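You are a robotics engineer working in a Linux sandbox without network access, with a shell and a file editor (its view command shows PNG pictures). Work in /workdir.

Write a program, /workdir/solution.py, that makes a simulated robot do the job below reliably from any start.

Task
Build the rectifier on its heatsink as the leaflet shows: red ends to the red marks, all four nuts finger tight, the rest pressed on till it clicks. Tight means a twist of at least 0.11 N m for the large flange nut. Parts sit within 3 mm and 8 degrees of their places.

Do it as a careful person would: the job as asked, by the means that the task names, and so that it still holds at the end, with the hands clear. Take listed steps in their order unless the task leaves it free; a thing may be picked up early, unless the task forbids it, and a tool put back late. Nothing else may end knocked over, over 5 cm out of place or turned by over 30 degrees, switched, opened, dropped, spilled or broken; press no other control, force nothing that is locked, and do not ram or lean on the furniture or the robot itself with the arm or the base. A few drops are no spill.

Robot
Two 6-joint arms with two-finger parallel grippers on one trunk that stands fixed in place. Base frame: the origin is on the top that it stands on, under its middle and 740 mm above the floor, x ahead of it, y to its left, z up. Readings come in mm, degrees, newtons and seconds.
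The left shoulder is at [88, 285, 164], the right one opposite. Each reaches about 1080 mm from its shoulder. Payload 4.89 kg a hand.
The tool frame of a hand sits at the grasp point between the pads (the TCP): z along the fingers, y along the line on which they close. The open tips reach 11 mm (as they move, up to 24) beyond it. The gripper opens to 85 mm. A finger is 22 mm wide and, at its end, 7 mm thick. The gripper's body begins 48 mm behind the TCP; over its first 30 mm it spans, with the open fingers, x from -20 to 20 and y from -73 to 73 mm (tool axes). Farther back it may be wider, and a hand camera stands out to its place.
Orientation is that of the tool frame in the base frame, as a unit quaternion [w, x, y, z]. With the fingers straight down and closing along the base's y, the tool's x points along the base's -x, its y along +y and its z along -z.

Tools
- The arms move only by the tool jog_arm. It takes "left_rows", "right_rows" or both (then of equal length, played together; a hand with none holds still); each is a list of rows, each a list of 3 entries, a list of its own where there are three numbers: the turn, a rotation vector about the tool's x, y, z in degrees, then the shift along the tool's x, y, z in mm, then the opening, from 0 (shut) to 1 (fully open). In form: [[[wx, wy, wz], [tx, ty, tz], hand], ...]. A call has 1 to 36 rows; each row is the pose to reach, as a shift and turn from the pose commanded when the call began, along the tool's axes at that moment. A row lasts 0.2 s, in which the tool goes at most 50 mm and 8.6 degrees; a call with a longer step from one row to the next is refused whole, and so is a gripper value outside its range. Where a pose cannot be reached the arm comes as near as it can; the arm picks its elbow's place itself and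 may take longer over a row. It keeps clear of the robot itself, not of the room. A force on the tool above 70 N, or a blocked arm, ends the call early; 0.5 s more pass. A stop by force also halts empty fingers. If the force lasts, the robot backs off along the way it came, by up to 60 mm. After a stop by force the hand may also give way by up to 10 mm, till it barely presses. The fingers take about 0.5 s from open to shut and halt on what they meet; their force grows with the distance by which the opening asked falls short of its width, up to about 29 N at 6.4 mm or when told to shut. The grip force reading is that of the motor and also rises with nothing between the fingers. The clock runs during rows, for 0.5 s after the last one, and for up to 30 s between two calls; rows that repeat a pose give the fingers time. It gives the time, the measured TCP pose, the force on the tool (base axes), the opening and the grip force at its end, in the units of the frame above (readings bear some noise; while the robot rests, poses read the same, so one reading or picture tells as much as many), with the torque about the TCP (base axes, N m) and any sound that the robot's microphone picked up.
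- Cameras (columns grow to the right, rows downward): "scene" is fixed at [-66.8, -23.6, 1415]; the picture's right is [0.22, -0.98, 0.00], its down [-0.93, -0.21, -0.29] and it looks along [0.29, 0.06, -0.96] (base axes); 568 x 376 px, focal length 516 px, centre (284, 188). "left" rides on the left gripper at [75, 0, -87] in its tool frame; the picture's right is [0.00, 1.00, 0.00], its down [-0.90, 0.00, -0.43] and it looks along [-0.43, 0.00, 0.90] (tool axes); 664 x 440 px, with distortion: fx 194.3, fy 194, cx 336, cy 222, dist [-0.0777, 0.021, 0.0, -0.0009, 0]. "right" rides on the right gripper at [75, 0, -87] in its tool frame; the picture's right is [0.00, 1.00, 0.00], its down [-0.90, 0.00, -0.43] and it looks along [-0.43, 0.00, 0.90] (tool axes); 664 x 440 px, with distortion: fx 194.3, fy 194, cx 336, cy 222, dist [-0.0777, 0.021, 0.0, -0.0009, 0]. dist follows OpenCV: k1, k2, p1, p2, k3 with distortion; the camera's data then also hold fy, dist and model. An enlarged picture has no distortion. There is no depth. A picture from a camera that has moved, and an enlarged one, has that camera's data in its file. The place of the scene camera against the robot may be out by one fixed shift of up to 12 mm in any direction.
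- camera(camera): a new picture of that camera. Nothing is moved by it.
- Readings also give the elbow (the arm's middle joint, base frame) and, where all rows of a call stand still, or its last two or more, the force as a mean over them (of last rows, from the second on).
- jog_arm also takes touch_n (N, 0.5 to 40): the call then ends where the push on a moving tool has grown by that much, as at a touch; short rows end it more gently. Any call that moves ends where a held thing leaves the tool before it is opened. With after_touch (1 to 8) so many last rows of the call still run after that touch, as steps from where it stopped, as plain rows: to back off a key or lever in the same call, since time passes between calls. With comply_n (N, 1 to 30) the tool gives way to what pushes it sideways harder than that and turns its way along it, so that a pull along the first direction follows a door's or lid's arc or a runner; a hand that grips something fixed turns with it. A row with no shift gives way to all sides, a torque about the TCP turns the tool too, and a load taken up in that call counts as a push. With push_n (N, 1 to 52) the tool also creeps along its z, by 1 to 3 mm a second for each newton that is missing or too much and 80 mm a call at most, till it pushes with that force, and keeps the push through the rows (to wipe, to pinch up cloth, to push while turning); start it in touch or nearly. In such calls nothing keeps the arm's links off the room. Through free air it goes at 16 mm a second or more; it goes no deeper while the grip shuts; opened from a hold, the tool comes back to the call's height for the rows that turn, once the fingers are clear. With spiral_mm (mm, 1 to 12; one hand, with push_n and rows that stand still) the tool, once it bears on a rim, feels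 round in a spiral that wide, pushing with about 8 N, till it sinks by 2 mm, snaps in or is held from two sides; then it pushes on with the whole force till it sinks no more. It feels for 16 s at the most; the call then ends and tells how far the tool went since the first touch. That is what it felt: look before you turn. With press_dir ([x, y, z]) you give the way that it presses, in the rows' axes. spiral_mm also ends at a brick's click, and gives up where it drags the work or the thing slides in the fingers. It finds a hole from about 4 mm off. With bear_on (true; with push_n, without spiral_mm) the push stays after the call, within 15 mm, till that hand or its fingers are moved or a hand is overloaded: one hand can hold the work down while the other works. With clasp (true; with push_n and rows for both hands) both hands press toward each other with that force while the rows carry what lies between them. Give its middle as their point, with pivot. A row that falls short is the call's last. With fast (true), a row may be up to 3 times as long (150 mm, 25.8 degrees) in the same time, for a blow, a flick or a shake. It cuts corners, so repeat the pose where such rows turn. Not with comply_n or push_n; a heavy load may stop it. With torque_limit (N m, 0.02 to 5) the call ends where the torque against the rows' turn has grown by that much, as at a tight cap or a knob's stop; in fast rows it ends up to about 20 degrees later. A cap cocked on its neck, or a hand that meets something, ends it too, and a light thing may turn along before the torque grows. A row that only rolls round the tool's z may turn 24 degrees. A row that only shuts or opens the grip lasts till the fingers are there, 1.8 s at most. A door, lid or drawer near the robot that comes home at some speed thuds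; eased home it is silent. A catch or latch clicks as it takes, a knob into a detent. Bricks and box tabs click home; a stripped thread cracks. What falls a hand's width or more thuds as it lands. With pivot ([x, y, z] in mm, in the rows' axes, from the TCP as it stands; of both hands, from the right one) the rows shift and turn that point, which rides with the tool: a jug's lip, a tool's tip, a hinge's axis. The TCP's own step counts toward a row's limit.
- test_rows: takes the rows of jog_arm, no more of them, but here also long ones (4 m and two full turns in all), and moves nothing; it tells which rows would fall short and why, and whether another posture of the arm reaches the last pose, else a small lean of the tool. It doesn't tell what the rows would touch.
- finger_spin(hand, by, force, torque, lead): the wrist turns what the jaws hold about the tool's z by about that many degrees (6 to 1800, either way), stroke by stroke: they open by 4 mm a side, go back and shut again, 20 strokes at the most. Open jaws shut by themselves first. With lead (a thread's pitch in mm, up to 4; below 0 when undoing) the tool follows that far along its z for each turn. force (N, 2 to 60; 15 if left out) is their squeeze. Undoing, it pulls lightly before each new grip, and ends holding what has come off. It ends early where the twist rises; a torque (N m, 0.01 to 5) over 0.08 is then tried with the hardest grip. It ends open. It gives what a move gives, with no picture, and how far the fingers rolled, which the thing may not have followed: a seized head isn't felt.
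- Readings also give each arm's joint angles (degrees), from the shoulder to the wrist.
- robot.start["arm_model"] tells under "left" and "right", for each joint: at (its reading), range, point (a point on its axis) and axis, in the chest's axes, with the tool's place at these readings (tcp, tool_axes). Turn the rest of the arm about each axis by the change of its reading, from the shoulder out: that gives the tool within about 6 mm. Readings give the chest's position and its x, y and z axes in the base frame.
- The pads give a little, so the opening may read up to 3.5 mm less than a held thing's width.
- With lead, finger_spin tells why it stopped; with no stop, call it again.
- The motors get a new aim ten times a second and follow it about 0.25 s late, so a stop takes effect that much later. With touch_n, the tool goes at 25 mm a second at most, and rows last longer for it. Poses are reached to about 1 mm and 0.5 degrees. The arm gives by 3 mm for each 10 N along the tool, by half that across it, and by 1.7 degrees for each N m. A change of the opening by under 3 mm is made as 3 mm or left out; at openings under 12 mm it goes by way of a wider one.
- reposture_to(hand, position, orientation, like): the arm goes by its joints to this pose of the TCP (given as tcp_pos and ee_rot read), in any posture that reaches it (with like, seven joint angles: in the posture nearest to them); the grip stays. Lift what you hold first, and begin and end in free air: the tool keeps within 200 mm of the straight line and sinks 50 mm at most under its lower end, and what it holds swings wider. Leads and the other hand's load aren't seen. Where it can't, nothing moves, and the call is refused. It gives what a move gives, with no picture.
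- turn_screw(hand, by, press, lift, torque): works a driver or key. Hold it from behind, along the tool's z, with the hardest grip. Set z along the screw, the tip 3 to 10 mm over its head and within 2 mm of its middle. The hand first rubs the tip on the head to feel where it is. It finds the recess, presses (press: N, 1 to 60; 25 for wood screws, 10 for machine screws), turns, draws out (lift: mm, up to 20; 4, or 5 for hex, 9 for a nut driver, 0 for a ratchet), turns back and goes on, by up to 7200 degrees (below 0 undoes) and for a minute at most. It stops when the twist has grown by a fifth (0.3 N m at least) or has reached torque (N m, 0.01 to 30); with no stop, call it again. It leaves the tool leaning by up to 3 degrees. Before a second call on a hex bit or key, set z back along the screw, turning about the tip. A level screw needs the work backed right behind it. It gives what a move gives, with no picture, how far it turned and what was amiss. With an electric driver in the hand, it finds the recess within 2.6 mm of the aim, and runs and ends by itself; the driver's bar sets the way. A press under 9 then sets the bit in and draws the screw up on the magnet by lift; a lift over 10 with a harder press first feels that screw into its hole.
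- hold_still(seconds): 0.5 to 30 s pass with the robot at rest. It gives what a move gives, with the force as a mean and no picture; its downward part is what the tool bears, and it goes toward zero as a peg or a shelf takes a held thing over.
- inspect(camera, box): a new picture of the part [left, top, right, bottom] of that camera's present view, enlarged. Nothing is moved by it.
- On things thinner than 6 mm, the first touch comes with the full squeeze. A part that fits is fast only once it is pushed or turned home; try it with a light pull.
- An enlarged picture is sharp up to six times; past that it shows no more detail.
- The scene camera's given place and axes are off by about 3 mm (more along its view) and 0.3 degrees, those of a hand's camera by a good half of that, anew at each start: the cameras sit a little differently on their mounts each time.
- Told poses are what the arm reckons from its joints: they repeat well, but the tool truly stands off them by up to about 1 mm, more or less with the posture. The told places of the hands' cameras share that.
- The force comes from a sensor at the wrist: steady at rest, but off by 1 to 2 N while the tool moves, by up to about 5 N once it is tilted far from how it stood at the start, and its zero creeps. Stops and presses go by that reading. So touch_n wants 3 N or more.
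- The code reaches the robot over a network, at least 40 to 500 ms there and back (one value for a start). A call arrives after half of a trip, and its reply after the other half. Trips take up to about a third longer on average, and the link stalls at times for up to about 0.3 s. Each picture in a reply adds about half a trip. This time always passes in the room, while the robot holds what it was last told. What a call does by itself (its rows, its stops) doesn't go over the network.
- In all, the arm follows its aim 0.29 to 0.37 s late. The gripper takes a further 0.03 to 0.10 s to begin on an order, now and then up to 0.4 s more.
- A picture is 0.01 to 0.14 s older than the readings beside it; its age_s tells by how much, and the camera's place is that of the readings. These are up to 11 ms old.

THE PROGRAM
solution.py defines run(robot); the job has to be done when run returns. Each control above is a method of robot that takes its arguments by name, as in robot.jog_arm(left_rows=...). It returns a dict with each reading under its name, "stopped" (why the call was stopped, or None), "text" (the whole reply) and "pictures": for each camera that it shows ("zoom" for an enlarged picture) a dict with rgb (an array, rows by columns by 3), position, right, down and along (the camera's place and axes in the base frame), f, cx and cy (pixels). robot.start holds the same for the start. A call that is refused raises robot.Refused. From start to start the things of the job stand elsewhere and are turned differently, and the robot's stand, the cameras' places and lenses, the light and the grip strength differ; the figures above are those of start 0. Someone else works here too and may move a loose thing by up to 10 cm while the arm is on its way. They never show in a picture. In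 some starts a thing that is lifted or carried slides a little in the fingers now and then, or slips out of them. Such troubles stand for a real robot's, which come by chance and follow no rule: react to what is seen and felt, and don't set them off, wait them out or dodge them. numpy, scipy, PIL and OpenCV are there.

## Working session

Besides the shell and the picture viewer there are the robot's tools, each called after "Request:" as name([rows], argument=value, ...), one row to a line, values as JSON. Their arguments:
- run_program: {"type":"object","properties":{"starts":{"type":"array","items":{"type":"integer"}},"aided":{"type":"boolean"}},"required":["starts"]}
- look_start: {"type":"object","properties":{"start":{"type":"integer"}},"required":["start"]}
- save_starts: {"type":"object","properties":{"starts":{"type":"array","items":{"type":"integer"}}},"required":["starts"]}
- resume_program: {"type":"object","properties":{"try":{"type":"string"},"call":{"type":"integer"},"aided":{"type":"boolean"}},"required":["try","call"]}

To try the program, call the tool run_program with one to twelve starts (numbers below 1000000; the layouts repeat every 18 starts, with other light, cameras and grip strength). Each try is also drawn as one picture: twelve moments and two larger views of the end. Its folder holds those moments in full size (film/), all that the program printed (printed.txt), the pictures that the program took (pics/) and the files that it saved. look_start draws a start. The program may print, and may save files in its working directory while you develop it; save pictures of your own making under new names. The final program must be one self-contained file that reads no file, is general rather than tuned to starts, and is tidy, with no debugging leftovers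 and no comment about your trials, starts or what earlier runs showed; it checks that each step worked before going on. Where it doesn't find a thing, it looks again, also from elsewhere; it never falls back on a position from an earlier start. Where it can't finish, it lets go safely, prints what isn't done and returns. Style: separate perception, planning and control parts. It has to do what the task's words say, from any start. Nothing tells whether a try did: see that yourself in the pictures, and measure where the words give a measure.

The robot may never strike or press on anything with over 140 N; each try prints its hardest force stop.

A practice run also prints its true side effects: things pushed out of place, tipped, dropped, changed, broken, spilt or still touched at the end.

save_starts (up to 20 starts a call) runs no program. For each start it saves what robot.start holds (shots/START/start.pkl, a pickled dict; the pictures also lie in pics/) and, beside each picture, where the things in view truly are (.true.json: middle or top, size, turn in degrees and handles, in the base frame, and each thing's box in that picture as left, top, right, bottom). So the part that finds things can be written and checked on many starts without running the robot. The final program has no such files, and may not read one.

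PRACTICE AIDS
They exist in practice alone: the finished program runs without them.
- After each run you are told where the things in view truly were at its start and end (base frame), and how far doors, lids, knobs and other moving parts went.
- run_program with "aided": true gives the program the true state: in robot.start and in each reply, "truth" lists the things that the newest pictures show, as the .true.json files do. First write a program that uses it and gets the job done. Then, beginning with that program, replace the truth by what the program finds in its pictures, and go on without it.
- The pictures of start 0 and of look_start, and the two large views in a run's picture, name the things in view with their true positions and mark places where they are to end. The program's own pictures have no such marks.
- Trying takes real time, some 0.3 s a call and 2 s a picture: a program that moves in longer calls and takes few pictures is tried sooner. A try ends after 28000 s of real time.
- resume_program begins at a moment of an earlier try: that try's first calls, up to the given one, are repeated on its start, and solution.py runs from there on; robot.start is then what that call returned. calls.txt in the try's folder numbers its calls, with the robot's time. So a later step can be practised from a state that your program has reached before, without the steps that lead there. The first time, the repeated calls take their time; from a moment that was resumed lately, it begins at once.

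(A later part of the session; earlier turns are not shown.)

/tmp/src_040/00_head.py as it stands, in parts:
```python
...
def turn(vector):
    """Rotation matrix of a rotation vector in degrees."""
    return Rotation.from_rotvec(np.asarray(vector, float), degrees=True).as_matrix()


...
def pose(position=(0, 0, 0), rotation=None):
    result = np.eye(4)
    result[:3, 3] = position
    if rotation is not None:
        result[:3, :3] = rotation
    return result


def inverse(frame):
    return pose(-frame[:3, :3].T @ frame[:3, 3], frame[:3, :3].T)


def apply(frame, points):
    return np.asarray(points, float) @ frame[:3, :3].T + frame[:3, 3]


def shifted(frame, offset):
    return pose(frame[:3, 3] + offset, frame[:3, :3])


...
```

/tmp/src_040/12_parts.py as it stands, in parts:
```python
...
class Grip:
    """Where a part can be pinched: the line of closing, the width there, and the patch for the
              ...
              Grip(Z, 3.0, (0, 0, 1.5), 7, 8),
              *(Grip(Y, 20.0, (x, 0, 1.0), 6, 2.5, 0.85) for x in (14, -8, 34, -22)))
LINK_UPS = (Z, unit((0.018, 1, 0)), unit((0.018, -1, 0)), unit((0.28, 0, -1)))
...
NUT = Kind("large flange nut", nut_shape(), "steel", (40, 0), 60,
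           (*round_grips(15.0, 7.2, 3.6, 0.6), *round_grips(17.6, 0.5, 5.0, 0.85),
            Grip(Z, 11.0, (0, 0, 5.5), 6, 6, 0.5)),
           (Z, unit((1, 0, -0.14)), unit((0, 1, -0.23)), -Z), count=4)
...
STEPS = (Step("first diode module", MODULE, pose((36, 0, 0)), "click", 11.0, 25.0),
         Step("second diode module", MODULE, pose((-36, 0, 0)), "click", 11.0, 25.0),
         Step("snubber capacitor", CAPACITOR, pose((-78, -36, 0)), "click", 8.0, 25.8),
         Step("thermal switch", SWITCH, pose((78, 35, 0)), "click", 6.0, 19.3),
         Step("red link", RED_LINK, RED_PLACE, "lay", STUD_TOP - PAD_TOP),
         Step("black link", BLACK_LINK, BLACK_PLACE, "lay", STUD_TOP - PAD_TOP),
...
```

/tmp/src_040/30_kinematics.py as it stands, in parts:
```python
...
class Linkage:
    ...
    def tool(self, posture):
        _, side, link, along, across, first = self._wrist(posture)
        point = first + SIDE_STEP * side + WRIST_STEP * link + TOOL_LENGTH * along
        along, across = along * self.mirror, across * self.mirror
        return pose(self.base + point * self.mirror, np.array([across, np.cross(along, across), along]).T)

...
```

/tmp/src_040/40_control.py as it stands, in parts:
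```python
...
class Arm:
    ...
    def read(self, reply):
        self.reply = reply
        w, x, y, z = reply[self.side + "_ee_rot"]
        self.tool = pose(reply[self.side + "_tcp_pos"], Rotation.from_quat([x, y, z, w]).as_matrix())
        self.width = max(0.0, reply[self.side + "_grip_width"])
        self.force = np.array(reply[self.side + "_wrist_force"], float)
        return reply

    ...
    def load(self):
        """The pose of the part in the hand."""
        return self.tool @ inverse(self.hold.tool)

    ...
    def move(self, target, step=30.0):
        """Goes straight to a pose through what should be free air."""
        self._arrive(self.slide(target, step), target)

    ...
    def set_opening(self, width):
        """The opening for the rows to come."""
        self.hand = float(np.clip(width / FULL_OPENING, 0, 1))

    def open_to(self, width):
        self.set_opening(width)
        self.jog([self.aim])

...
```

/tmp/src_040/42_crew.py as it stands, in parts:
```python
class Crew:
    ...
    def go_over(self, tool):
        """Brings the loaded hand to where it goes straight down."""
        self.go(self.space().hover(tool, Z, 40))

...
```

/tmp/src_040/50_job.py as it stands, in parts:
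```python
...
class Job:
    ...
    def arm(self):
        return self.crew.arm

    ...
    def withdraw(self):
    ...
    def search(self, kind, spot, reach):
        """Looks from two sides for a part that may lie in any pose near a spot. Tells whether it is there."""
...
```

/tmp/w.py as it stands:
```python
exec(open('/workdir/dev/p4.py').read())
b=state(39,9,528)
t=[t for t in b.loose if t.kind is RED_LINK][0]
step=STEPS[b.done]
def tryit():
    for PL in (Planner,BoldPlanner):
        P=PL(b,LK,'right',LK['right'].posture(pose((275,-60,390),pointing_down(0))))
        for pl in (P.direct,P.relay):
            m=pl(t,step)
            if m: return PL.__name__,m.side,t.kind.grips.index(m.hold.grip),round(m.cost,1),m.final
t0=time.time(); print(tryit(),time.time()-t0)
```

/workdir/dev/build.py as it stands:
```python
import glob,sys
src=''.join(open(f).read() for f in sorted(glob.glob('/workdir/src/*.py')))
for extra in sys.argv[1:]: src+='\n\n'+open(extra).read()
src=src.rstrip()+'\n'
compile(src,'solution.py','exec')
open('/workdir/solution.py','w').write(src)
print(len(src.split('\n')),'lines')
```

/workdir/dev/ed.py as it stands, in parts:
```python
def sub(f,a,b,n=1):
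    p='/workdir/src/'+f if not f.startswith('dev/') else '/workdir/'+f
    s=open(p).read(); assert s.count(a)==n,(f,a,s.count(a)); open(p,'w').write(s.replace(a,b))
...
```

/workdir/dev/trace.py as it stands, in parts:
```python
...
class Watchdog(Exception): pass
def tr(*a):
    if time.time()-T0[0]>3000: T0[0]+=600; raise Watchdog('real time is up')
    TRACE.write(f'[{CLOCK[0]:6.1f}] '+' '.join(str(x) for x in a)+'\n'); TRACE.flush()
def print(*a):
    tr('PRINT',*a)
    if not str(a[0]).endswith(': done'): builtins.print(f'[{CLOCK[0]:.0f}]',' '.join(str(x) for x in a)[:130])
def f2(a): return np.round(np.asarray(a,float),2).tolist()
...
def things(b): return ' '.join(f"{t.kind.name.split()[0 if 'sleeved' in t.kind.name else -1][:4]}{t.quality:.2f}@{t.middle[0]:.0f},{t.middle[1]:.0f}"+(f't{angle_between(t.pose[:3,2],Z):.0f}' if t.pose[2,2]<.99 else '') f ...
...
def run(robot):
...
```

```bash
cd /workdir && cat src/27_search.py src/27_measure.py
```

```text
def edge_field(rgb):
    """For each pixel the direction of its edge, as a vector at twice the angle, up to 1 long."""
    dx, dy = (cv2.Sobel(rgb, -1, k, 1 - k) / 4 for k in (1, 0))
    field = np.dstack([(dy * dy - dx * dx).sum(2), -2 * (dx * dy).sum(2)])
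    size = np.linalg.norm(field, axis=2)
    strength = ramp(np.sqrt(size) / (rgb.mean(2) + 40), 0.03, 0.2)
    return field * (strength / (size + 1e-6))[..., None]


def drawn_edges(view, shape, where):
    """The pixels of a shape's visible edges, and their directions as in an edge field."""
    index = shape.visible(apply(inverse(where), view.eye))
    points = apply(where, shape.points[index])
    pixels = view.project(points)
    x, y = unit(view.project(points + 0.2 * shape.tangents[index] @ where[:3, :3].T) - pixels).T
    return pixels, np.c_[x * x - y * y, 2 * x * y]


def all_ups(kind):
    """Directions in a part's frame, evenly spread, but for those that its symmetry repeats."""
    for slope in np.radians(np.arange(0, 181, 22.5)):
        count = max(1, round((kind.period or 1) / 25 * math.sin(slope)))
        for angle in np.arange(count) * kind.period / count:
            yield turn(Z * angle) @ (math.sin(slope), 0, math.cos(slope))


class Search:
    """Looks in one picture for a part that may lie in any pose near a spot: leaning on something,
    or on the work. What the work itself shows in the picture does not count for it."""

    def __init__(self, view, spheres, bench, kind, spot, reach):
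        self.view, self.bench, self.kind, self.height = view, bench, kind, spot[2]
        self.colours = sorted({solid.colour for solid in kind.shape.solids} - {None})
        shrink = max(1, round(kind.shape.radius ** 0.6 / 3.2))
        growth = view.eye[2] / (view.eye[2] - spot[2])
        middle = view.on_level(view.project(spot), 0.0)[:2]
        half = (reach + kind.shape.radius) * growth + 10
        fine, self.plan = (PlanView([view], middle - half, middle + half, 0.5 * growth * k)
                           for k in (1, shrink))
        finder = Finder(fine, spheres, bench.fixtures())
        new_edges, new_colours = self._unexplained(finder)
        field = edge_field(cv2.GaussianBlur(fine.rgb, (0, 0), 0.5 * shrink)) * new_edges[..., None]
        layers = [*cv2.split(field), *((2 * finder.maps[c] - 1) * new_colours for c in self.colours)]
        self.layers = [cv2.resize(np.float32(layer), self.plan.rgb.shape[1::-1],
                                  interpolation=cv2.INTER_AREA) for layer in layers]
        self.layers[:2] = [cv2.GaussianBlur(layer, (0, 0), 0.7) for layer in self.layers[:2]]

    def _unexplained(self, finder):
        """Where edges, and where colours, cannot be those of the work or of a known part."""
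        bench, plan, work = self.bench, finder.plan, assembly_shape(self.bench.done)
        edges = np.ones(finder.open.shape, np.uint8)
        colours = finder.free | (finder.maps["white"] < 0.5)
        masks, _ = stencils(work, bench.heatsink, plan.project, edges.shape)
        for colour, mask in masks.items():
            colours &= ~grown(mask, 3) | (finder.maps[colour] < 0.3)
        for column, row in drawn_edges(plan, work, bench.heatsink)[0].round().astype(int):
            cv2.circle(edges, (column, row), 3, 0, -1)
        others = np.zeros_like(edges)
        for thing in bench.loose:
            if thing.kind is not LINK_REST and thing.quality > CLEAR_FIND:
                fill(others, plan.project(thing.hull), 1)
        for shape, where in bench.fitted_nuts():
            fill(others, plan.project(apply(where, shape.hull)), 1)
        new = finder.open & ~grown(others, 1)
        return (edges > 0) & new, colours & new

    def _pattern(self, where, size):
        """The layers as the part would show in them, round its middle."""
        shape, plan = self.kind.shape, self.plan
        corner = plan.project(apply(where, shape.middle)).round() - size
        pixels, directions = drawn_edges(plan, shape, where)
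        edges = np.zeros((2 * size + 1, 2 * size + 1, 2), np.float32)
        column, row = np.clip((pixels - corner).round().astype(int), 0, 2 * size).T
        edges[row, column] = directions
        masks, whole = stencils(shape, where, lambda p: plan.project(p) - corner, edges.shape[:2])
        return np.float32([*cv2.split(edges / max(1, edges.any(2).sum()) ** 0.7),
                           *(0.15 * masks[colour] / whole.sum() ** 0.7 for colour in self.colours)])

    def _size(self, point):
        return math.ceil(1.1 * self.kind.shape.radius * self.plan.scale(point)) + 2

    def support(self, where):
        """How much of the edges and colours the part explains at a pose, and how well the colour
        of its telling mark agrees (-1 to 1)."""
        middle = apply(where, self.kind.shape.middle)
        patterns, centre = self._pattern(where, self._size(middle)), tuple(self.plan.project(middle).round())
        gains = np.array([(cv2.getRectSubPix(layer, pattern.shape, centre) * pattern).sum()
                          for layer, pattern in zip(self.layers, patterns)])
        shares = dict(zip(self.colours, gains[2:] / (patterns[2:].sum((1, 2)) + 0.01)))
        return gains.sum(), shares.get(self.kind.mark, 0.0)

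    def _matches(self):
        """For every orientation the greatest gain, and the pixel that gives it."""
        shape, below = self.kind.shape, np.r_[self.plan.eye[:2], self.height]
        size = self._size(below)
        for up in all_ups(self.kind):
            rotation = resting(self.kind, up, 0, below)[:3, :3]
            upright = self._pattern(pose(below - rotation @ shape.middle, rotation), size)
            for yaw in self.kind.yaws(up, 500):
                spin = cv2.getRotationMatrix2D((size, size), yaw, 1)
                patterns = [cv2.warpAffine(pattern, spin, pattern.shape) for pattern in upright]
                c, s = math.cos(math.radians(2 * yaw)), math.sin(math.radians(2 * yaw))
                patterns[:2] = c * patterns[0] + s * patterns[1], c * patterns[1] - s * patterns[0]
                gains = sum(cv2.matchTemplate(layer, pattern, cv2.TM_CCORR)
                            for layer, pattern in zip(self.layers, patterns))
                _, gain, _, corner = cv2.minMaxLoc(gains)
                yield gain, np.add(corner, size), turn(Z * yaw) @ rotation

    def guesses(self, count=10):
        """The poses that explain most, no two of them alike."""
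        apart, chosen = 0.5 * self._size(self.height * Z), []
        for _, pixel, rotation in sorted(self._matches(), key=lambda match: -match[0]):
            near = [other for spot, other in chosen if np.linalg.norm(spot - pixel) < apart]
            if len(near) < 0.7 * count and all(np.linalg.norm(turn_vector(rotation @ other.T)) > 20
                                               for other in near):
                chosen.append((pixel, rotation))
            if len(chosen) == count:
                break
        return [self._lowered(pixel, rotation) for pixel, rotation in chosen]

    def _lowered(self, pixel, rotation):
        """The pose of the part on a line of sight at which it meets the bench or the work."""
        shape, sight = self.kind.shape, unit(self.plan.ray(pixel))
        rotation = turn(np.degrees(np.cross(-Z, sight))) @ rotation
        for height in np.arange(130 + shape.radius / 2, 0, -2.0):
            where = pose(self.plan.on_level(pixel, height) - rotation @ shape.middle, rotation)
            if self.bench.overlap(shape, where) > 1.5:
                break
        return where


def fit_stray(views, shape, start, covers):
    """The fit of a shape in any pose: to the first picture, along its line of sight to where the
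    second bears it out best, and then to both."""
    free = spread((5, 5, 5), (12, 12, 12))
    reaches = reaches_for(views[0], start[:3, 3], shape.radius ** 0.5)
    where = fit_pose(views[:1], shape, start, free, reaches, covers).pose
    sight = unit(apply(where, shape.middle) - views[0].eye)
    where = max((shifted(where, sight * depth) for depth in np.arange(-21, 22, 3.0)),
                key=lambda there: EdgeMatch(views[1], shape, there, 3).weights(3).sum())
    return fit_pose(views, shape, where, free, FINE_REACHES[1:], covers)


def fit_resting(views, kind, where, covers):
    """The fit of a part that rests on the bench near a pose."""
    fit = fit_pose(views, kind.shape, laid_down(kind, where, views[0]), spread((3, 3, 1), (0.3, 0.3, 8)),
                   FINE_REACHES, covers)
    fit.pose = shifted(fit.pose, -Z * apply(fit.pose, kind.shape.hull)[:, 2].min())
    return fit


def find_stray(searches):
    """The part that two searches from different places agree on, or None. It is unlikely to lean
    where there is nothing to lean on."""
    bench, kind, best, most = searches[0].bench, searches[0].kind, None, 0.8
    views, work = [search.view for search in searches], bench.cover()

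    def covers(view):
        return hand_cover(view) + work

    for search, order in zip(searches, (views, views[::-1])):
        for guess in search.guesses():
            free = fit_stray(order, kind.shape, guess, covers)
            propped = any(shape_gap(kind.shape, free.pose, *other, 5.0) < 4 for other in bench.obstacles())
            fits = [(free, 1.0 if propped else 0.7)]
            if free.share > 0.4 and apply(free.pose, kind.shape.hull)[:, 2].min() < 8:
                fits.append((fit_resting(order, kind, free.pose, covers), 1.1))
            for fit, odds in fits:
                if fit.share > 0.55 and bench.overlap(kind.shape, fit.pose) < 5:
                    gain, marked = np.mean([other.support(fit.pose) for other in searches], 0)
                    if odds * fit.share * gain > most and marked > -0.4:
                        best, most = Thing(kind, fit.pose, 0.95, stray=True), odds * fit.share * gain
    return best


def examine(view, thing, kinds, tumbled, spheres, fixtures):
    """The part of one of these kinds that a close picture shows where a thing is expected, or None."""
    corners = view.on_level(view.project(thing.hull), 0.0)[:, :2]
    plan = PlanView([view], corners.min(0) - 40, corners.max(0) + 40,
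                    max(0.2, (np.ptp(corners, axis=0).max() + 80) / 500))
    finder = Finder(plan, spheres, fixtures)
    found = [finder.refine(thing.kind, thing.pose), *finder.parts(kinds, tumbled)]
    near = [other for other in found if np.linalg.norm(other.middle - thing.middle) < thing.kind.shape.radius + 15]
    best = max(near, key=lambda other: other.quality + 0.04 * (other.pose[2, 2] > 0.9))
    return best if best.quality > LEAST_FIND + 0.05 else None


def fit_lying(view, thing, work):
    """The fit of a loose part whose pose is nearly known; the work may hide some of it."""
    rise, tilt = (1.0, 1.0) if thing.stray or thing.kind.unsteady else (0.3, 0.2)
    information = spread((1.5, 1.5, rise), (tilt, tilt, 2.0 if thing.kind.period or thing.stray else 0.01))
    return fit_pose([view], thing.kind.shape, thing.pose, information,
                    reaches_for(view, thing.middle, 2.5), lambda view: hand_cover(view) + work)


def fit_held(view, kind, held):
    """The fit of a part between the fingers. It may have slid or turned in the plane of the pads."""
    expected, axes = view.tool @ held, view.tool[:3, :3]
    pivot = apply(view.tool, Z * 18)
    reaches = reaches_for(view, pivot, 2.0)
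    steady = fit_pose([view], kind.shape, expected, spread((0.8, 0.5, 0.6), (0.5, 0.7, 0.5), axes),
                      reaches, hand_cover)
    if steady.share > 0.7:
        return steady
    loose, best = spread((3, 0.5, 3), (1, 8, 0.7), axes), steady
    for swing in (0, 12, 24, 36, 48, 60, 75, 90):
        fits = [fit_pose([view], kind.shape, nudged(expected, np.r_[axes @ (x, 0, z), axes[:, 1] * angle], pivot),
                         loose, reaches, hand_cover)
                for x in (0, -4, 4) for z in (0, 4, 9) for angle in {swing, -swing}]
        best = max(best, *fits, key=lambda fit: fit.share)
        if swing and best.share > 0.52:
            break
    return best if best.share > steady.share + 0.1 else steady


def fit_work(view, done, heatsink, covers, distance):
    """The fit of the heatsink with the parts on it, known to within a distance."""
    return fit_pose([view], assembly_shape(done), heatsink,
                    spread((distance / 2, distance / 2, 0.4), (0.1, 0.1, distance / 6)),
                    reaches_for(view, heatsink[:3, 3], distance), lambda view: hand_cover(view) + covers)


def align(view, bench):
    """Corrects the place of a picture's camera by the work, where enough of that shows in it."""
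    fit = fit_work(view, bench.done, bench.heatsink, bench.fitted_nuts(), 4.0)
    if fit.share > 0.35 and fit.count > 500:
        view.mount = inverse(view.told) @ bench.heatsink @ inverse(fit.pose) @ view.camera


def fit_placed(view, kind, place, others):
    """The fit of a part that should sit in its place."""
    yaw = {0: 0.01, 60: 20.0}.get(kind.period, 1.5)
    starts = [place]
    if kind is NUT:
        starts = [place @ pose(Z * rise, turn(Z * angle)) for angle in (0, 20, 40) for rise in (0, 3, 6.5)]
    return max((fit_pose([view], kind.shape, start, spread((0.8, 0.8, 1.5), (1, 1, yaw)),
                         reaches_for(view, place[:3, 3], 2.5), lambda view: hand_cover(view) + others)
                for start in starts), key=lambda fit: fit.share)
```

```bash
cd /workdir && python3 - <<'E'
exec(open('/workdir/dev/ed.py').read())
sub('12_parts.py','''              *(Grip(Y, 20.0, (x, 0, 1.0), 6, 2.5, 0.85) for x in (14, -8, 34, -22)))''','''              *(Grip(Y, 20.0, (x, 0, 1.0), 6, 2.5, 0.85) for x in (14, -8, 34, -22)),
              *(Grip(Z, 3.0, (x, 0, 1.5), 7, 8) for x in (30, -30)))''')
E
python3 /tmp/w.py
```

```text
('Planner', 'right', 8, np.float64(19.9), False) 3.500579595565796
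```

```bash
cd /workdir && cat > dev/h_fault3.py <<'E'
ATTEMPTS=16
def HOOK(job):
    install=job.install; seen={}; rng=np.random.default_rng(int(abs(job.arm.tool[1,3])*1000+job.arm.lens.rgb.sum()%1000))
    choose=job.choose; fails=[0]
    def chooser(things,step):
        try: r=choose(things,step); fails[0]=0; return r
        except Setback:
            fails[0]+=1
            if fails[0]>=2: raise Watchdog('stuck '+str(f2(apply(inverse(job.bench.heatsink),things[0].middle)))+str(f2(things[0].pose[2,:3])))
            raise
    job.choose=chooser
    def faulty(step,variant):
        if 'link' not in step.name or seen.get(step.name,0)>=2: return install(step,variant)
        seen[step.name]=seen.get(step.name,0)+1; arm,b=job.arm,job.bench
        for k in range(60):
            spot=rng.uniform(-1,1,2)*(70,55)
            R=turn(Z*rng.uniform(0,360))@arm.load[:3,:3]
            goal=pose(apply(b.heatsink,np.r_[spot,30])-R@step.kind.shape.middle,R)
            try: job.crew.go_over(goal@arm.hold.tool); break
            except Setback: pass
        tr('DROP',step.name,'over work',f2(arm.load[:3,3])); arm.open_to(30); arm.set_opening(0); arm.move(shifted(arm.aim,Z*20),5)
    job.install=faulty
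    global STEPS
    attempt=job.attempt
    def att(step):
        if step.kind is NUT: raise Watchdog('links done')
        return attempt(step)
    job.attempt=att
    try: job.run()
    except Watchdog as w:
        builtins.print('END',w); tr('END',w); job.withdraw()
E
python3 dev/build.py dev/trace.py dev/h_fault3.py
```

```text
2920 lines
```

Request:
run_program(starts=[1,2,3,6,8,10,11,13,14,17])

```text
start 1: the program ran to its end; ended at 900 s after 441 calls; force stops 0; side effects: none; picture: runs/041_start1/film.png
truly, at the start (base frame, mm): red sleeved link middle [450.0, 380.0, 21.0], turned -165.0 degrees; black sleeved link middle [460.0, 41.0, 21.0], turned -52.0 degrees; diode module middle [164.0, -39.0, 18.0], turned 166.0 degrees; large flange nut middle [316.0, -302.0, 6.0], turned 135.0 degrees; large flange nut middle [383.0, -271.0, 6.0], turned 64.0 degrees; diode module middle [273.0, 334.0, 18.0], turned -24.0 degrees; large flange nut middle [308.0, 171.0, 6.0], turned 85.0 degrees; large flange nut middle [476.0, -224.0, 6.0], turned 20.0 degrees; terminal boot middle [357.0, -179.0, 14.0], turned -108.0 degrees; current sensor middle [159.0, -273.0, 9.0], turned -101.0 degrees; thermal switch middle [264.0, -257.0, 10.0], turned -146.0 degrees; snubber capacitor middle [217.0, -295.0, 13.0], turned -173.0 degrees; leaflet middle [629.0, 3.0, 133.0], turned -90.0 degrees; link rest middle [410.0, 260.0, 7.0], turned -90.0 degrees; finned heatsink middle [315.0, 25.0, 33.0], turned -90.0 degrees
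truly, at the end (base frame, mm): red sleeved link middle [295.0, 7.0, 93.0], turned -90.0 degrees; black sleeved link middle [335.0, 43.0, 93.0], turned 90.0 degrees; diode module middle [315.0, -11.0, 64.0], turned -90.0 degrees; large flange nut middle [316.0, -302.0, 6.0], turned 135.0 degrees; large flange nut middle [383.0, -271.0, 6.0], turned 64.0 degrees; diode module middle [315.0, 61.0, 64.0], turned -90.0 degrees; large flange nut middle [308.0, 171.0, 6.0], turned 85.0 degrees; large flange nut middle [476.0, -224.0, 6.0], turned 20.0 degrees; terminal boot middle [357.0, -179.0, 14.0], turned -108.0 degrees; current sensor middle [159.0, -273.0, 9.0], turned -101.0 degrees; thermal switch middle [350.0, -53.0, 56.0], turned -57.0 degrees; snubber capacitor middle [279.0, 103.0, 59.0], turned 90.0 degrees
[294] red link: the part has left the fingers
[390] red link: the part has left the fingers
[424] red link: the part has left the fingers
[557] black link: the part has left the fingers
[720] black link: the part has left the fingers
END links done

start 2: the program ran to its end; ended at 829 s after 409 calls; force stops 0; side effects: none; picture: runs/041_start2/film.png
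truly, at the start (base frame, mm): red sleeved link middle [226.0, 363.0, 21.0], turned -14.0 degrees; black sleeved link middle [489.0, 233.0, 21.0], turned -98.0 degrees; diode module middle [125.0, 74.0, 18.0], turned 143.0 degrees; large flange nut middle [214.0, -190.0, 6.0], turned 172.0 degrees; large flange nut middle [316.0, 195.0, 6.0], turned 67.0 degrees; diode module middle [280.0, 285.0, 18.0], turned -90.0 degrees; large flange nut middle [142.0, -171.0, 6.0], turned -22.0 degrees; large flange nut middle [265.0, -117.0, 6.0], turned 43.0 degrees; terminal boot middle [421.0, -164.0, 14.0], turned 169.0 degrees; current sensor middle [153.0, -276.0, 9.0], turned 46.0 degrees; thermal switch middle [492.0, -69.0, 10.0], turned 3.0 degrees; snubber capacitor middle [466.0, -16.0, 13.0], turned -128.0 degrees; leaflet middle [629.0, 25.0, 133.0], turned -90.0 degrees; link rest middle [410.0, 260.0, 7.0], turned -90.0 degrees; vent grille middle [415.0, -600.0, 8.0], turned -87.0 degrees; finned heatsink middle [315.0, 25.0, 33.0], turned -90.0 degrees
truly, at the end (base frame, mm): red sleeved link middle [295.0, 8.0, 93.0], turned -89.0 degrees; black sleeved link middle [335.0, 44.0, 93.0], turned 90.0 degrees; diode module middle [315.0, 61.0, 64.0], turned -90.0 degrees; large flange nut middle [214.0, -190.0, 6.0], turned 172.0 degrees; large flange nut middle [316.0, 202.0, 6.0], turned 63.0 degrees; diode module middle [315.0, -11.0, 64.0], turned -90.0 degrees; large flange nut middle [142.0, -171.0, 6.0], turned -22.0 degrees; large flange nut middle [265.0, -117.0, 6.0], turned 43.0 degrees; terminal boot middle [421.0, -164.0, 14.0], turned 169.0 degrees; current sensor middle [153.0, -276.0, 9.0], turned 46.0 degrees; thermal switch middle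 [350.0, -53.0, 56.0], turned 1.0 degrees; snubber capacitor middle [279.0, 103.0, 59.0], turned 90.0 degrees
[157] snubber capacitor: the part has left the fingers
[222] thermal switch: the part has left the fingers
[306] red link: the part has left the fingers
[413] red link: the part has left the fingers
[469] red link: the part has left the fingers
[565] red link: the part has left the fingers
[629] black link: the part has left the fingers
[660] black link: the part has left the fingers
[704] black link: the black sleeved link has moved
END links done

start 3: the program ran to its end; ended at 409 s after 202 calls; force stops 0; side effects: none; picture: runs/041_start3/film.png
truly, at the start (base frame, mm): red sleeved link middle [155.0, 137.0, 21.0], turned -1.0 degrees; black sleeved link middle [449.0, 289.0, 21.0], turned -167.0 degrees; diode module middle [113.0, 36.0, 18.0], turned 6.0 degrees; large flange nut middle [288.0, -310.0, 6.0], turned -113.0 degrees; large flange nut middle [497.0, -157.0, 6.0], turned -21.0 degrees; diode module middle [111.0, 236.0, 18.0], turned -175.0 degrees; large flange nut middle [359.0, -245.0, 6.0], turned 110.0 degrees; large flange nut middle [477.0, -80.0, 6.0], turned 178.0 degrees; terminal boot middle [390.0, -291.0, 14.0], turned -167.0 degrees; current sensor middle [435.0, -127.0, 9.0], turned 74.0 degrees; thermal switch middle [431.0, -185.0, 10.0], turned -158.0 degrees; snubber capacitor middle [197.0, -105.0, 13.0], turned -57.0 degrees; leaflet middle [629.0, -75.0, 133.0], turned -90.0 degrees; link rest middle [410.0, 160.0, 7.0], turned -90.0 degrees; vent grille middle [415.0, -700.0, 8.0], turned -87.0 degrees; amp meter middle [330.0, -650.0, 12.0], turned -96.0 degrees
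truly, at the end (base frame, mm): red sleeved link middle [322.0, -155.0, 42.0], turned 12.0 degrees; black sleeved link middle [449.0, 289.0, 21.0], turned -167.0 degrees; diode module middle [315.0, -39.0, 64.0], turned -90.0 degrees; large flange nut middle [288.0, -310.0, 6.0], turned -113.0 degrees; large flange nut middle [497.0, -157.0, 6.0], turned -21.0 degrees; diode module middle [315.0, -111.0, 64.0], turned -90.0 degrees; large flange nut middle [359.0, -245.0, 6.0], turned 110.0 degrees; large flange nut middle [477.0, -80.0, 6.0], turned 178.0 degrees; terminal boot middle [390.0, -291.0, 14.0], turned -167.0 degrees; current sensor middle [315.0, 84.0, 9.0], turned 135.0 degrees; thermal switch middle [350.0, -153.0, 56.0], turned -126.0 degrees; snubber capacitor middle [279.0, 3.0, 59.0], turned -90.0 degrees
[195] red link: the part has left the fingers
[250] red link: the part has left the fingers
[345] red link: no way to take the red sleeved link
END stuck [79.82, 6.74, -4.18][0.04, 0.64, -0.77]

start 6: the program ran to its end; ended at 617 s after 304 calls; force stops 0; side effects: none; picture: runs/041_start6/film.png
truly, at the start (base frame, mm): red sleeved link middle [486.0, 219.0, 21.0], turned 97.0 degrees; black sleeved link middle [400.0, 288.0, 21.0], turned -87.0 degrees; diode module middle [98.0, 221.0, 18.0], turned 53.0 degrees; large flange nut middle [285.0, -302.0, 6.0], turned 63.0 degrees; large flange nut middle [149.0, -57.0, 6.0], turned 72.0 degrees; diode module middle [463.0, -77.0, 18.0], turned 163.0 degrees; large flange nut middle [484.0, -168.0, 6.0], turned -5.0 degrees; large flange nut middle [221.0, -127.0, 6.0], turned 44.0 degrees; terminal boot middle [486.0, -208.0, 14.0], turned -135.0 degrees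; current sensor middle [186.0, -368.0, 9.0], turned 180.0 degrees; thermal switch middle [260.0, -255.0, 10.0], turned -107.0 degrees; snubber capacitor middle [412.0, -289.0, 13.0], turned 13.0 degrees; leaflet middle [619.0, -88.0, 133.0], turned -90.0 degrees; amp meter middle [330.0, -650.0, 12.0], turned -96.0 degrees; vent grille middle [415.0, -700.0, 8.0], turned -87.0 degrees; finned heatsink middle [315.0, -75.0, 33.0], turned -90.0 degrees
truly, at the end (base frame, mm): red sleeved link middle [294.0, -93.0, 93.0], turned -90.0 degrees; black sleeved link middle [335.0, -56.0, 93.0], turned 90.0 degrees; diode module middle [315.0, -111.0, 64.0], turned -90.0 degrees; large flange nut middle [285.0, -302.0, 6.0], turned 63.0 degrees; large flange nut middle [149.0, -57.0, 6.0], turned 72.0 degrees; diode module middle [315.0, -39.0, 64.0], turned -90.0 degrees; large flange nut middle [484.0, -168.0, 6.0], turned -5.0 degrees; large flange nut middle [221.0, -127.0, 6.0], turned 44.0 degrees; terminal boot middle [486.0, -208.0, 14.0], turned -135.0 degrees; current sensor middle [186.0, -368.0, 9.0], turned 180.0 degrees; thermal switch middle [350.0, -153.0, 56.0], turned -76.0 degrees; snubber capacitor middle [279.0, 3.0, 59.0], turned 90.0 degrees
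[210] red link: the part has left the fingers
[324] red link: the part has left the fingers
[420] black link: the part has left the fingers
[514] black link: the part has left the fingers
END links done

start 8: the program ran to its end; ended at 448 s after 307 calls; force stops 0; side effects: none; picture: runs/041_start8/film.png
truly, at the start (base frame, mm): red sleeved link middle [244.0, 656.0, 21.0], turned -38.0 degrees; black sleeved link middle [496.0, 630.0, 21.0], turned 1.0 degrees; diode module middle [446.0, 298.0, 18.0], turned 78.0 degrees; large flange nut middle [270.0, 517.0, 6.0], turned -16.0 degrees; large flange nut middle [117.0, 100.0, 6.0], turned 70.0 degrees; diode module middle [442.0, 431.0, 18.0], turned -167.0 degrees; large flange nut middle [275.0, 11.0, 6.0], turned 25.0 degrees; large flange nut middle [300.0, 114.0, 6.0], turned -128.0 degrees; terminal boot middle [411.0, 182.0, 14.0], turned -178.0 degrees; current sensor middle [126.0, 303.0, 9.0], turned -126.0 degrees; thermal switch middle [324.0, -32.0, 10.0], turned 83.0 degrees; snubber capacitor middle [438.0, 117.0, 13.0], turned -165.0 degrees; link rest middle [410.0, 560.0, 7.0], turned -90.0 degrees; leaflet middle [617.0, 304.0, 133.0], turned -89.0 degrees; finned heatsink middle [315.0, 325.0, 33.0], turned -90.0 degrees; amp meter middle [330.0, -250.0, 12.0], turned -96.0 degrees
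truly, at the end (base frame, mm): red sleeved link middle [295.0, 306.0, 93.0], turned -90.0 degrees; black sleeved link middle [334.0, 343.0, 93.0], turned 90.0 degrees; diode module middle [315.0, 361.0, 64.0], turned -90.0 degrees; large flange nut middle [270.0, 517.0, 6.0], turned -16.0 degrees; large flange nut middle [117.0, 100.0, 6.0], turned 70.0 degrees; diode module middle [315.0, 289.0, 64.0], turned -90.0 degrees; large flange nut middle [275.0, 11.0, 6.0], turned 25.0 degrees; large flange nut middle [300.0, 114.0, 6.0], turned -128.0 degrees; terminal boot middle [411.0, 182.0, 14.0], turned -178.0 degrees; current sensor middle [126.0, 303.0, 9.0], turned -126.0 degrees; thermal switch middle [350.0, 247.0, 56.0], turned 58.0 degrees; snubber capacitor middle [279.0, 403.0, 59.0], turned -90.0 degrees
[93] second diode module: the diode module has moved
[223] red link: the part has left the fingers
[275] red link: the part has left the fingers
[323] black link: the part has left the fingers
[398] black link: the part has left the fingers
END links done

start 10: the program ran to its end; ended at 756 s after 388 calls; force stops 0; side effects: none; picture: runs/041_start10/film.png
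truly, at the start (base frame, mm): red sleeved link middle [178.0, 293.0, 21.0], turned 0.0 degrees; black sleeved link middle [421.0, 340.0, 21.0], turned 167.0 degrees; diode module middle [414.0, 164.0, 18.0], turned -88.0 degrees; large flange nut middle [312.0, -156.0, 6.0], turned -114.0 degrees; large flange nut middle [172.0, -118.0, 6.0], turned 30.0 degrees; diode module middle [390.0, 432.0, 18.0], turned -88.0 degrees; large flange nut middle [449.0, -107.0, 6.0], turned 113.0 degrees; large flange nut middle [491.0, -331.0, 6.0], turned -115.0 degrees; terminal boot middle [217.0, -244.0, 14.0], turned -100.0 degrees; current sensor middle [332.0, -286.0, 9.0], turned 151.0 degrees; thermal switch middle [402.0, -152.0, 10.0], turned -97.0 degrees; snubber capacitor middle [454.0, -231.0, 13.0], turned 106.0 degrees; leaflet middle [613.0, 32.0, 133.0], turned -92.0 degrees; vent grille middle [415.0, -600.0, 8.0], turned -87.0 degrees; amp meter middle [330.0, -550.0, 12.0], turned -96.0 degrees; link rest middle [331.0, 333.0, 7.0], turned -98.0 degrees
truly, at the end (base frame, mm): red sleeved link middle [296.0, 7.0, 93.0], turned -90.0 degrees; black sleeved link middle [335.0, 43.0, 93.0], turned 90.0 degrees; diode module middle [315.0, -11.0, 64.0], turned -90.0 degrees; large flange nut middle [312.0, -156.0, 6.0], turned -114.0 degrees; large flange nut middle [157.0, -119.0, 6.0], turned 23.0 degrees; diode module middle [315.0, 61.0, 64.0], turned -90.0 degrees; large flange nut middle [449.0, -107.0, 6.0], turned 113.0 degrees; large flange nut middle [491.0, -331.0, 6.0], turned -115.0 degrees; terminal boot middle [217.0, -244.0, 14.0], turned -100.0 degrees; current sensor middle [332.0, -286.0, 9.0], turned 151.0 degrees; thermal switch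 middle [350.0, -53.0, 56.0], turned -36.0 degrees; snubber capacitor middle [279.0, 103.0, 59.0], turned 90.0 degrees
[136] snubber capacitor: the snubber capacitor has moved
[241] red link: the part has left the fingers
[302] red link: the part has left the fingers
[446] black link: the part has left the fingers
[532] black link: the spot for the part is not free
[647] black link: the part has left the fingers
END links done

start 11: the program ran to its end; ended at 563 s after 329 calls; force stops 0; side effects: none; picture: runs/041_start11/film.png
truly, at the start (base frame, mm): red sleeved link middle [262.0, 223.0, 21.0], turned 165.0 degrees; black sleeved link middle [520.0, 236.0, 21.0], turned 124.0 degrees; diode module middle [157.0, -105.0, 18.0], turned -49.0 degrees; large flange nut middle [374.0, -232.0, 6.0], turned 84.0 degrees; large flange nut middle [425.0, -92.0, 6.0], turned 115.0 degrees; diode module middle [228.0, 107.0, 18.0], turned 60.0 degrees; large flange nut middle [431.0, -247.0, 6.0], turned -36.0 degrees; large flange nut middle [206.0, -313.0, 6.0], turned -4.0 degrees; terminal boot middle [268.0, -335.0, 14.0], turned 177.0 degrees; current sensor middle [432.0, -3.0, 9.0], turned -82.0 degrees; thermal switch middle [391.0, -281.0, 10.0], turned -163.0 degrees; snubber capacitor middle [477.0, -220.0, 13.0], turned 165.0 degrees; leaflet middle [629.0, -75.0, 133.0], turned -90.0 degrees; link rest middle [410.0, 160.0, 7.0], turned -90.0 degrees; finned heatsink middle [315.0, -75.0, 33.0], turned -90.0 degrees
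truly, at the end (base frame, mm): red sleeved link middle [295.0, -93.0, 93.0], turned -90.0 degrees; black sleeved link middle [335.0, -57.0, 93.0], turned 90.0 degrees; diode module middle [315.0, -111.0, 64.0], turned -90.0 degrees; large flange nut middle [374.0, -232.0, 6.0], turned 84.0 degrees; large flange nut middle [426.0, -91.0, 6.0], turned 115.0 degrees; diode module middle [315.0, -39.0, 64.0], turned -90.0 degrees; large flange nut middle [431.0, -247.0, 6.0], turned -36.0 degrees; large flange nut middle [206.0, -313.0, 6.0], turned -4.0 degrees; terminal boot middle [268.0, -335.0, 14.0], turned 177.0 degrees; current sensor middle [433.0, -3.0, 9.0], turned -83.0 degrees; thermal switch middle [350.0, -153.0, 56.0], turned -131.0 degrees; snubber capacitor middle [279.0, 4.0, 59.0], turned -90.0 degrees
[159] red link: the part has left the fingers
[308] red link: the part has left the fingers
[393] black link: the part has left the fingers
[440] black link: the part has left the fingers
[523] black link: it does not go over the studs
END links done

start 13: the program ran to its end; ended at 769 s after 309 calls; force stops 0; side effects: none; picture: runs/041_start13/film.png
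truly, at the start (base frame, mm): red sleeved link middle [334.0, 334.0, 21.0], turned -17.0 degrees; black sleeved link middle [448.0, 23.0, 21.0], turned -86.0 degrees; large flange nut middle [242.0, -364.0, 6.0], turned -98.0 degrees; large flange nut middle [400.0, 9.0, 6.0], turned 9.0 degrees; large flange nut middle [439.0, -215.0, 6.0], turned 118.0 degrees; terminal boot middle [275.0, -201.0, 14.0], turned -137.0 degrees; current sensor middle [411.0, -301.0, 9.0], turned 90.0 degrees; thermal switch middle [434.0, -135.0, 10.0], turned -130.0 degrees; snubber capacitor middle [367.0, -173.0, 13.0], turned -3.0 degrees; leaflet middle [579.0, -25.0, 133.0], turned -90.0 degrees; link rest middle [360.0, 210.0, 7.0], turned -90.0 degrees; finned heatsink middle [265.0, -25.0, 33.0], turned -90.0 degrees
truly, at the end (base frame, mm): red sleeved link middle [246.0, -48.0, 100.0], turned -94.0 degrees; black sleeved link middle [270.0, -100.0, 45.0], turned 140.0 degrees; diode module middle [265.0, -60.0, 64.0], turned -90.0 degrees; large flange nut middle [242.0, -364.0, 6.0], turned -98.0 degrees; diode module middle [265.0, 12.0, 64.0], turned -90.0 degrees; large flange nut middle [400.0, 9.0, 6.0], turned 9.0 degrees; large flange nut middle [439.0, -215.0, 6.0], turned 118.0 degrees; terminal boot middle [325.0, -284.0, 14.0], turned -180.0 degrees; current sensor middle [411.0, -301.0, 9.0], turned 90.0 degrees; thermal switch middle [300.0, -102.0, 56.0], turned -130.0 degrees; snubber capacitor middle [229.0, 54.0, 59.0], turned 91.0 degrees
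[191] red link: the part has left the fingers
[246] red link: the part has left the fingers
[255] bold red sleeved link [204. 176.] right 9
[255] bold red sleeved link [63. 33.] right 17
[298] bold red sleeved link [204. 176.] right 9
[298] bold red sleeved link [64. 33.] right 17
[330] bold red sleeved link [204. 176.] right 9
[330] bold red sleeved link [64. 33.] right 17
[496] black link: the part has left the fingers
[560] black link: the part has left the fingers
[704] black link: no way to take the black sleeved link
END stuck [80.32, 0.92, -2.74][0.43, -0.03, -0.9]

start 14: the program ran to its end; ended at 471 s after 302 calls; force stops 0; side effects: none; picture: runs/041_start14/film.png
truly, at the start (base frame, mm): red sleeved link middle [236.0, 241.0, 21.0], turned 175.0 degrees; black sleeved link middle [454.0, 276.0, 21.0], turned -152.0 degrees; diode module middle [152.0, -205.0, 18.0], turned 158.0 degrees; large flange nut middle [434.0, -143.0, 6.0], turned 1.0 degrees; large flange nut middle [462.0, -257.0, 6.0], turned 58.0 degrees; diode module middle [197.0, 74.0, 18.0], turned 3.0 degrees; large flange nut middle [185.0, -89.0, 6.0], turned 50.0 degrees; large flange nut middle [524.0, -361.0, 6.0], turned -60.0 degrees; terminal boot middle [336.0, -314.0, 14.0], turned 59.0 degrees; current sensor middle [183.0, -22.0, 9.0], turned 90.0 degrees; thermal switch middle [343.0, -276.0, 10.0], turned 16.0 degrees; snubber capacitor middle [408.0, -227.0, 13.0], turned 49.0 degrees; leaflet middle [601.0, -87.0, 133.0], turned -90.0 degrees; link rest middle [410.0, 160.0, 7.0], turned -90.0 degrees; finned heatsink middle [315.0, -75.0, 33.0], turned -90.0 degrees
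truly, at the end (base frame, mm): red sleeved link middle [295.0, -93.0, 93.0], turned -89.0 degrees; black sleeved link middle [335.0, -57.0, 93.0], turned 90.0 degrees; diode module middle [315.0, -39.0, 64.0], turned -90.0 degrees; large flange nut middle [437.0, -143.0, 5.0], turned -5.0 degrees; large flange nut middle [462.0, -257.0, 6.0], turned 58.0 degrees; diode module middle [315.0, -111.0, 64.0], turned -90.0 degrees; large flange nut middle [185.0, -89.0, 6.0], turned 50.0 degrees; large flange nut middle [524.0, -361.0, 6.0], turned -60.0 degrees; terminal boot middle [336.0, -314.0, 14.0], turned 59.0 degrees; current sensor middle [183.0, -22.0, 9.0], turned 90.0 degrees; thermal switch middle [350.0, -153.0, 56.0], turned 45.0 degrees; snubber capacitor middle [279.0, 3.0, 59.0], turned -90.0 degrees
[185] red link: the part has left the fingers
[215] red link: the part has left the fingers
[331] black link: the part has left the fingers
[411] black link: the part has left the fingers
END links done

start 17: the program ran to its end; ended at 577 s after 338 calls; force stops 0; side effects: none; picture: runs/041_start17/film.png
truly, at the start (base frame, mm): red sleeved link middle [332.0, 278.0, 35.0], turned -94.0 degrees; black sleeved link middle [366.0, 433.0, 21.0], turned -17.0 degrees; diode module middle [233.0, 247.0, 18.0], turned -75.0 degrees; large flange nut middle [124.0, 126.0, 6.0], turned 3.0 degrees; large flange nut middle [249.0, -98.0, 6.0], turned 159.0 degrees; diode module middle [223.0, 409.0, 18.0], turned -28.0 degrees; large flange nut middle [324.0, -303.0, 6.0], turned -82.0 degrees; large flange nut middle [315.0, -106.0, 6.0], turned 176.0 degrees; terminal boot middle [158.0, -232.0, 14.0], turned 130.0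 degrees; current sensor middle [357.0, -163.0, 9.0], turned 37.0 degrees; thermal switch middle [412.0, 111.0, 10.0], turned -106.0 degrees; snubber capacitor middle [156.0, -148.0, 13.0], turned -27.0 degrees; leaflet middle [560.0, 133.0, 133.0], turned -85.0 degrees; link rest middle [359.0, 274.0, 7.0], turned -94.0 degrees; finned heatsink middle [265.0, 75.0, 33.0], turned -90.0 degrees
truly, at the end (base frame, mm): red sleeved link middle [244.0, 55.0, 97.0], turned -88.0 degrees; black sleeved link middle [285.0, 93.0, 93.0], turned 90.0 degrees; diode module middle [265.0, 39.0, 64.0], turned -90.0 degrees; large flange nut middle [124.0, 126.0, 6.0], turned 3.0 degrees; large flange nut middle [249.0, -98.0, 6.0], turned 159.0 degrees; diode module middle [265.0, 111.0, 64.0], turned -90.0 degrees; large flange nut middle [324.0, -303.0, 6.0], turned -82.0 degrees; large flange nut middle [315.0, -106.0, 6.0], turned 176.0 degrees; terminal boot middle [158.0, -232.0, 14.0], turned 130.0 degrees; current sensor middle [357.0, -163.0, 9.0], turned 37.0 degrees; thermal switch middle [300.0, -3.0, 56.0], turned -106.0 degrees; snubber capacitor middle [229.0, 153.0, 59.0], turned 90.0 degrees
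[122] snubber capacitor: the part has left the fingers
[208] red link: the part has left the fingers
[293] red link: the part has left the fingers
[365] red link: the red sleeved link is not seen in the fingers as it should be
[433] black link: the part has left the fingers
[463] black link: the part has left the fingers
END links done
```

```bash
cd /workdir && python3 - <<'E'
import glob,cv2,numpy as np,re,pickle
ims=[]
for s,key in ((3,'SEARCH'),(13,'SEARCH'),(17,'placed')):
    t=open(f'runs/041_start{s}/trace.txt').read().split('\n')
    ls=[l for l in t if key in l and 'None' not in l]
    l=ls[-1]; print(s,l)
    if key=='SEARCH': ids=eval(re.search(r'SEARCH (\[.*?\])',l).group(1))
    else:
        i=int(re.search(r'placed (\d+)',l).group(1)); ids=[i-3,i]
    LOG=pickle.load(open(f'runs/041_start{s}/log.pkl','rb'))
    row=[]
    for i in ids:
        im=cv2.imdecode(LOG[i]['view']['jpg'],1); k=min(600/im.shape[1],400/im.shape[0]); im=cv2.resize(im,None,fx=k,fy=k,interpolation=cv2.INTER_AREA)
        c=np.zeros((400,600,3),np.uint8); c[:im.shape[0],:im.shape[1]]=im; cv2.putText(c,f'{s} {i}',(5,20),0,0.6,(0,255,255),2); row.append(c)
    ims.append(np.hstack(row))
cv2.imwrite('v/a.png',np.vstack(ims))
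E
sed -n 6,30p dev/lib.py | cut -c1-260; head -20 dev/tv.py | cut -c1-260; sed -n 1,84p src/22_fit.py | grep -n "class Fit" -A8
```

```text
3 [ 378.0]  SEARCH [81, 82] red sleeved link [321.29, -156.75, 41.53] ([321.31, -156.87, 41.72], 'up', [0.04, 0.64, -0.77])
13 [ 738.3]  SEARCH [127, 128] black sleeved link [265.66, -104.49, 42.3] ([269.9, -99.89, 44.23], 'up', [0.45, 0.25, -0.86])
17 [ 571.7]  placed 144 0.73 ([-0.13, -0.04, 0.45], [0.03, -0.18, 0.22])
def overlay(view,items,scale=1,covers=()):
    im=cv2.resize(view.rgb,None,fx=scale,fy=scale,interpolation=cv2.INTER_CUBIC) if scale!=1 else view.rgb.copy()
    for shape,T in items:
        m=EdgeMatch(view,shape,T,2,covers)
        for p,o,s in zip(view.project(m.points),m.offset,m.strength):
            c=(0,255,0) if s>0.1 and abs(o)<1.2 else (255,0,255)
            cv2.circle(im,tuple(int(round(v*16)) for v in ((p+.5)*scale-.5)),16,c,-1,cv2.LINE_AA,4)
    return im
def sheet(ims,out,cols=3,scale=0.7,labels=None,rot=True):
    from PIL import ImageDraw
    w,h=int(664*scale),int(441*scale)
    W=Image.new('RGB',(w*cols,h*((len(ims)+cols-1)//cols)))
    for k,p in enumerate(ims):
        im=Image.fromarray(p)
        if rot: im=im.rotate(180)
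        s=min(w/im.width,h/im.height); im=im.resize((int(im.width*s),int(im.height*s)),Image.LANCZOS)
        ImageDraw.Draw(im).text((3,3),str(labels[k]) if labels else str(k),fill=(255,255,0))
        W.paste(im,((k%cols)*w,(k//cols)*h))
    W.save('/workdir/v/'+out)
def loadpic(path):
    p=json.load(open(path[:-4]+'.json')); p['rgb']=np.array(Image.open(path).convert('RGB')); return p
def flat(x,y,yaw,z=0): return pose((x,y,z),turn((0,0,yaw)))
def bundle(groups,mount=None,reaches=(14,10,8,6,5,4,3,3,2,2,2),free_mount=True,view_sigma=0.3,verbose=True):
    """groups: list of dict(make=fn(params)->Shape, params=dict, fixed=set, pose=T, views=[View], sig=6 sigmas)"""
    mount=np.eye(4) if mount is None else mount
"""compact trace view: run start [t0 t1]"""
import sys,re
run,start=int(sys.argv[1]),sys.argv[2]; t0,t1=(float(sys.argv[3]),float(sys.argv[4])) if len(sys.argv)>3 else (0,1e9)
import os
skip=sys.argv[5] if len(sys.argv)>5 else 'mount|hold_still'
for l in open(f'/workdir/runs/{run:03d}_start{start}/trace.txt'):
    m=re.match(r'\[ *([\d.]+)\]',l)
    if m and not t0<=float(m.group(1))<=t1 or re.search(skip,l): continue
    l=re.sub(r'stopped in row (\d+) \((left|right) hand\): the force on the tool changed.*',r'TOUCH r\1',l)
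    l=re.sub(r'stopped in row \d+ \((left|right) hand\): it sank and bears again.*?first touch:','SANK',l)
    l=re.sub(r"\{'by'.*?\}",'',l); l=re.sub(r'(-?\d+\.\d)\d',r'\1',l) if not re.search('known|examine|held|work|lying|placed',l) else re.sub(r'(?<=[\[ ])(-?\d+\.\d)\d(?=[,\]])(?!, \(\[)',r'\1',l)
    l=l.replace(', ',' ').replace('jog_arm ','').replace("'",'').replace('diode module','mod').replace('large flange ','').replace(' sleeved','')
    l=re.sub(r' *head pan tilt: \[.*?\]','',l)
    if re.search(r'#\d+ . \d+ {} .* w [\d.]+$',l.rstrip()) and not os.environ.get('ALL'): continue
    print(re.sub(r' +',' ',l.rstrip())[:300])
5:class Fit:
6-    """A fitted pose, with the share of the shape's visible edges that the pictures bear out."""
7-
8-    def __init__(self, where, matches):
9-        self.pose = where
10-        self.count = sum(match.count for match in matches)
11-        good = sum(((np.abs(m.offset) < 1.2) & (m.strength > 0.2)).sum() for m in matches)
12-        self.share = good / max(self.count, 1)
13-
```

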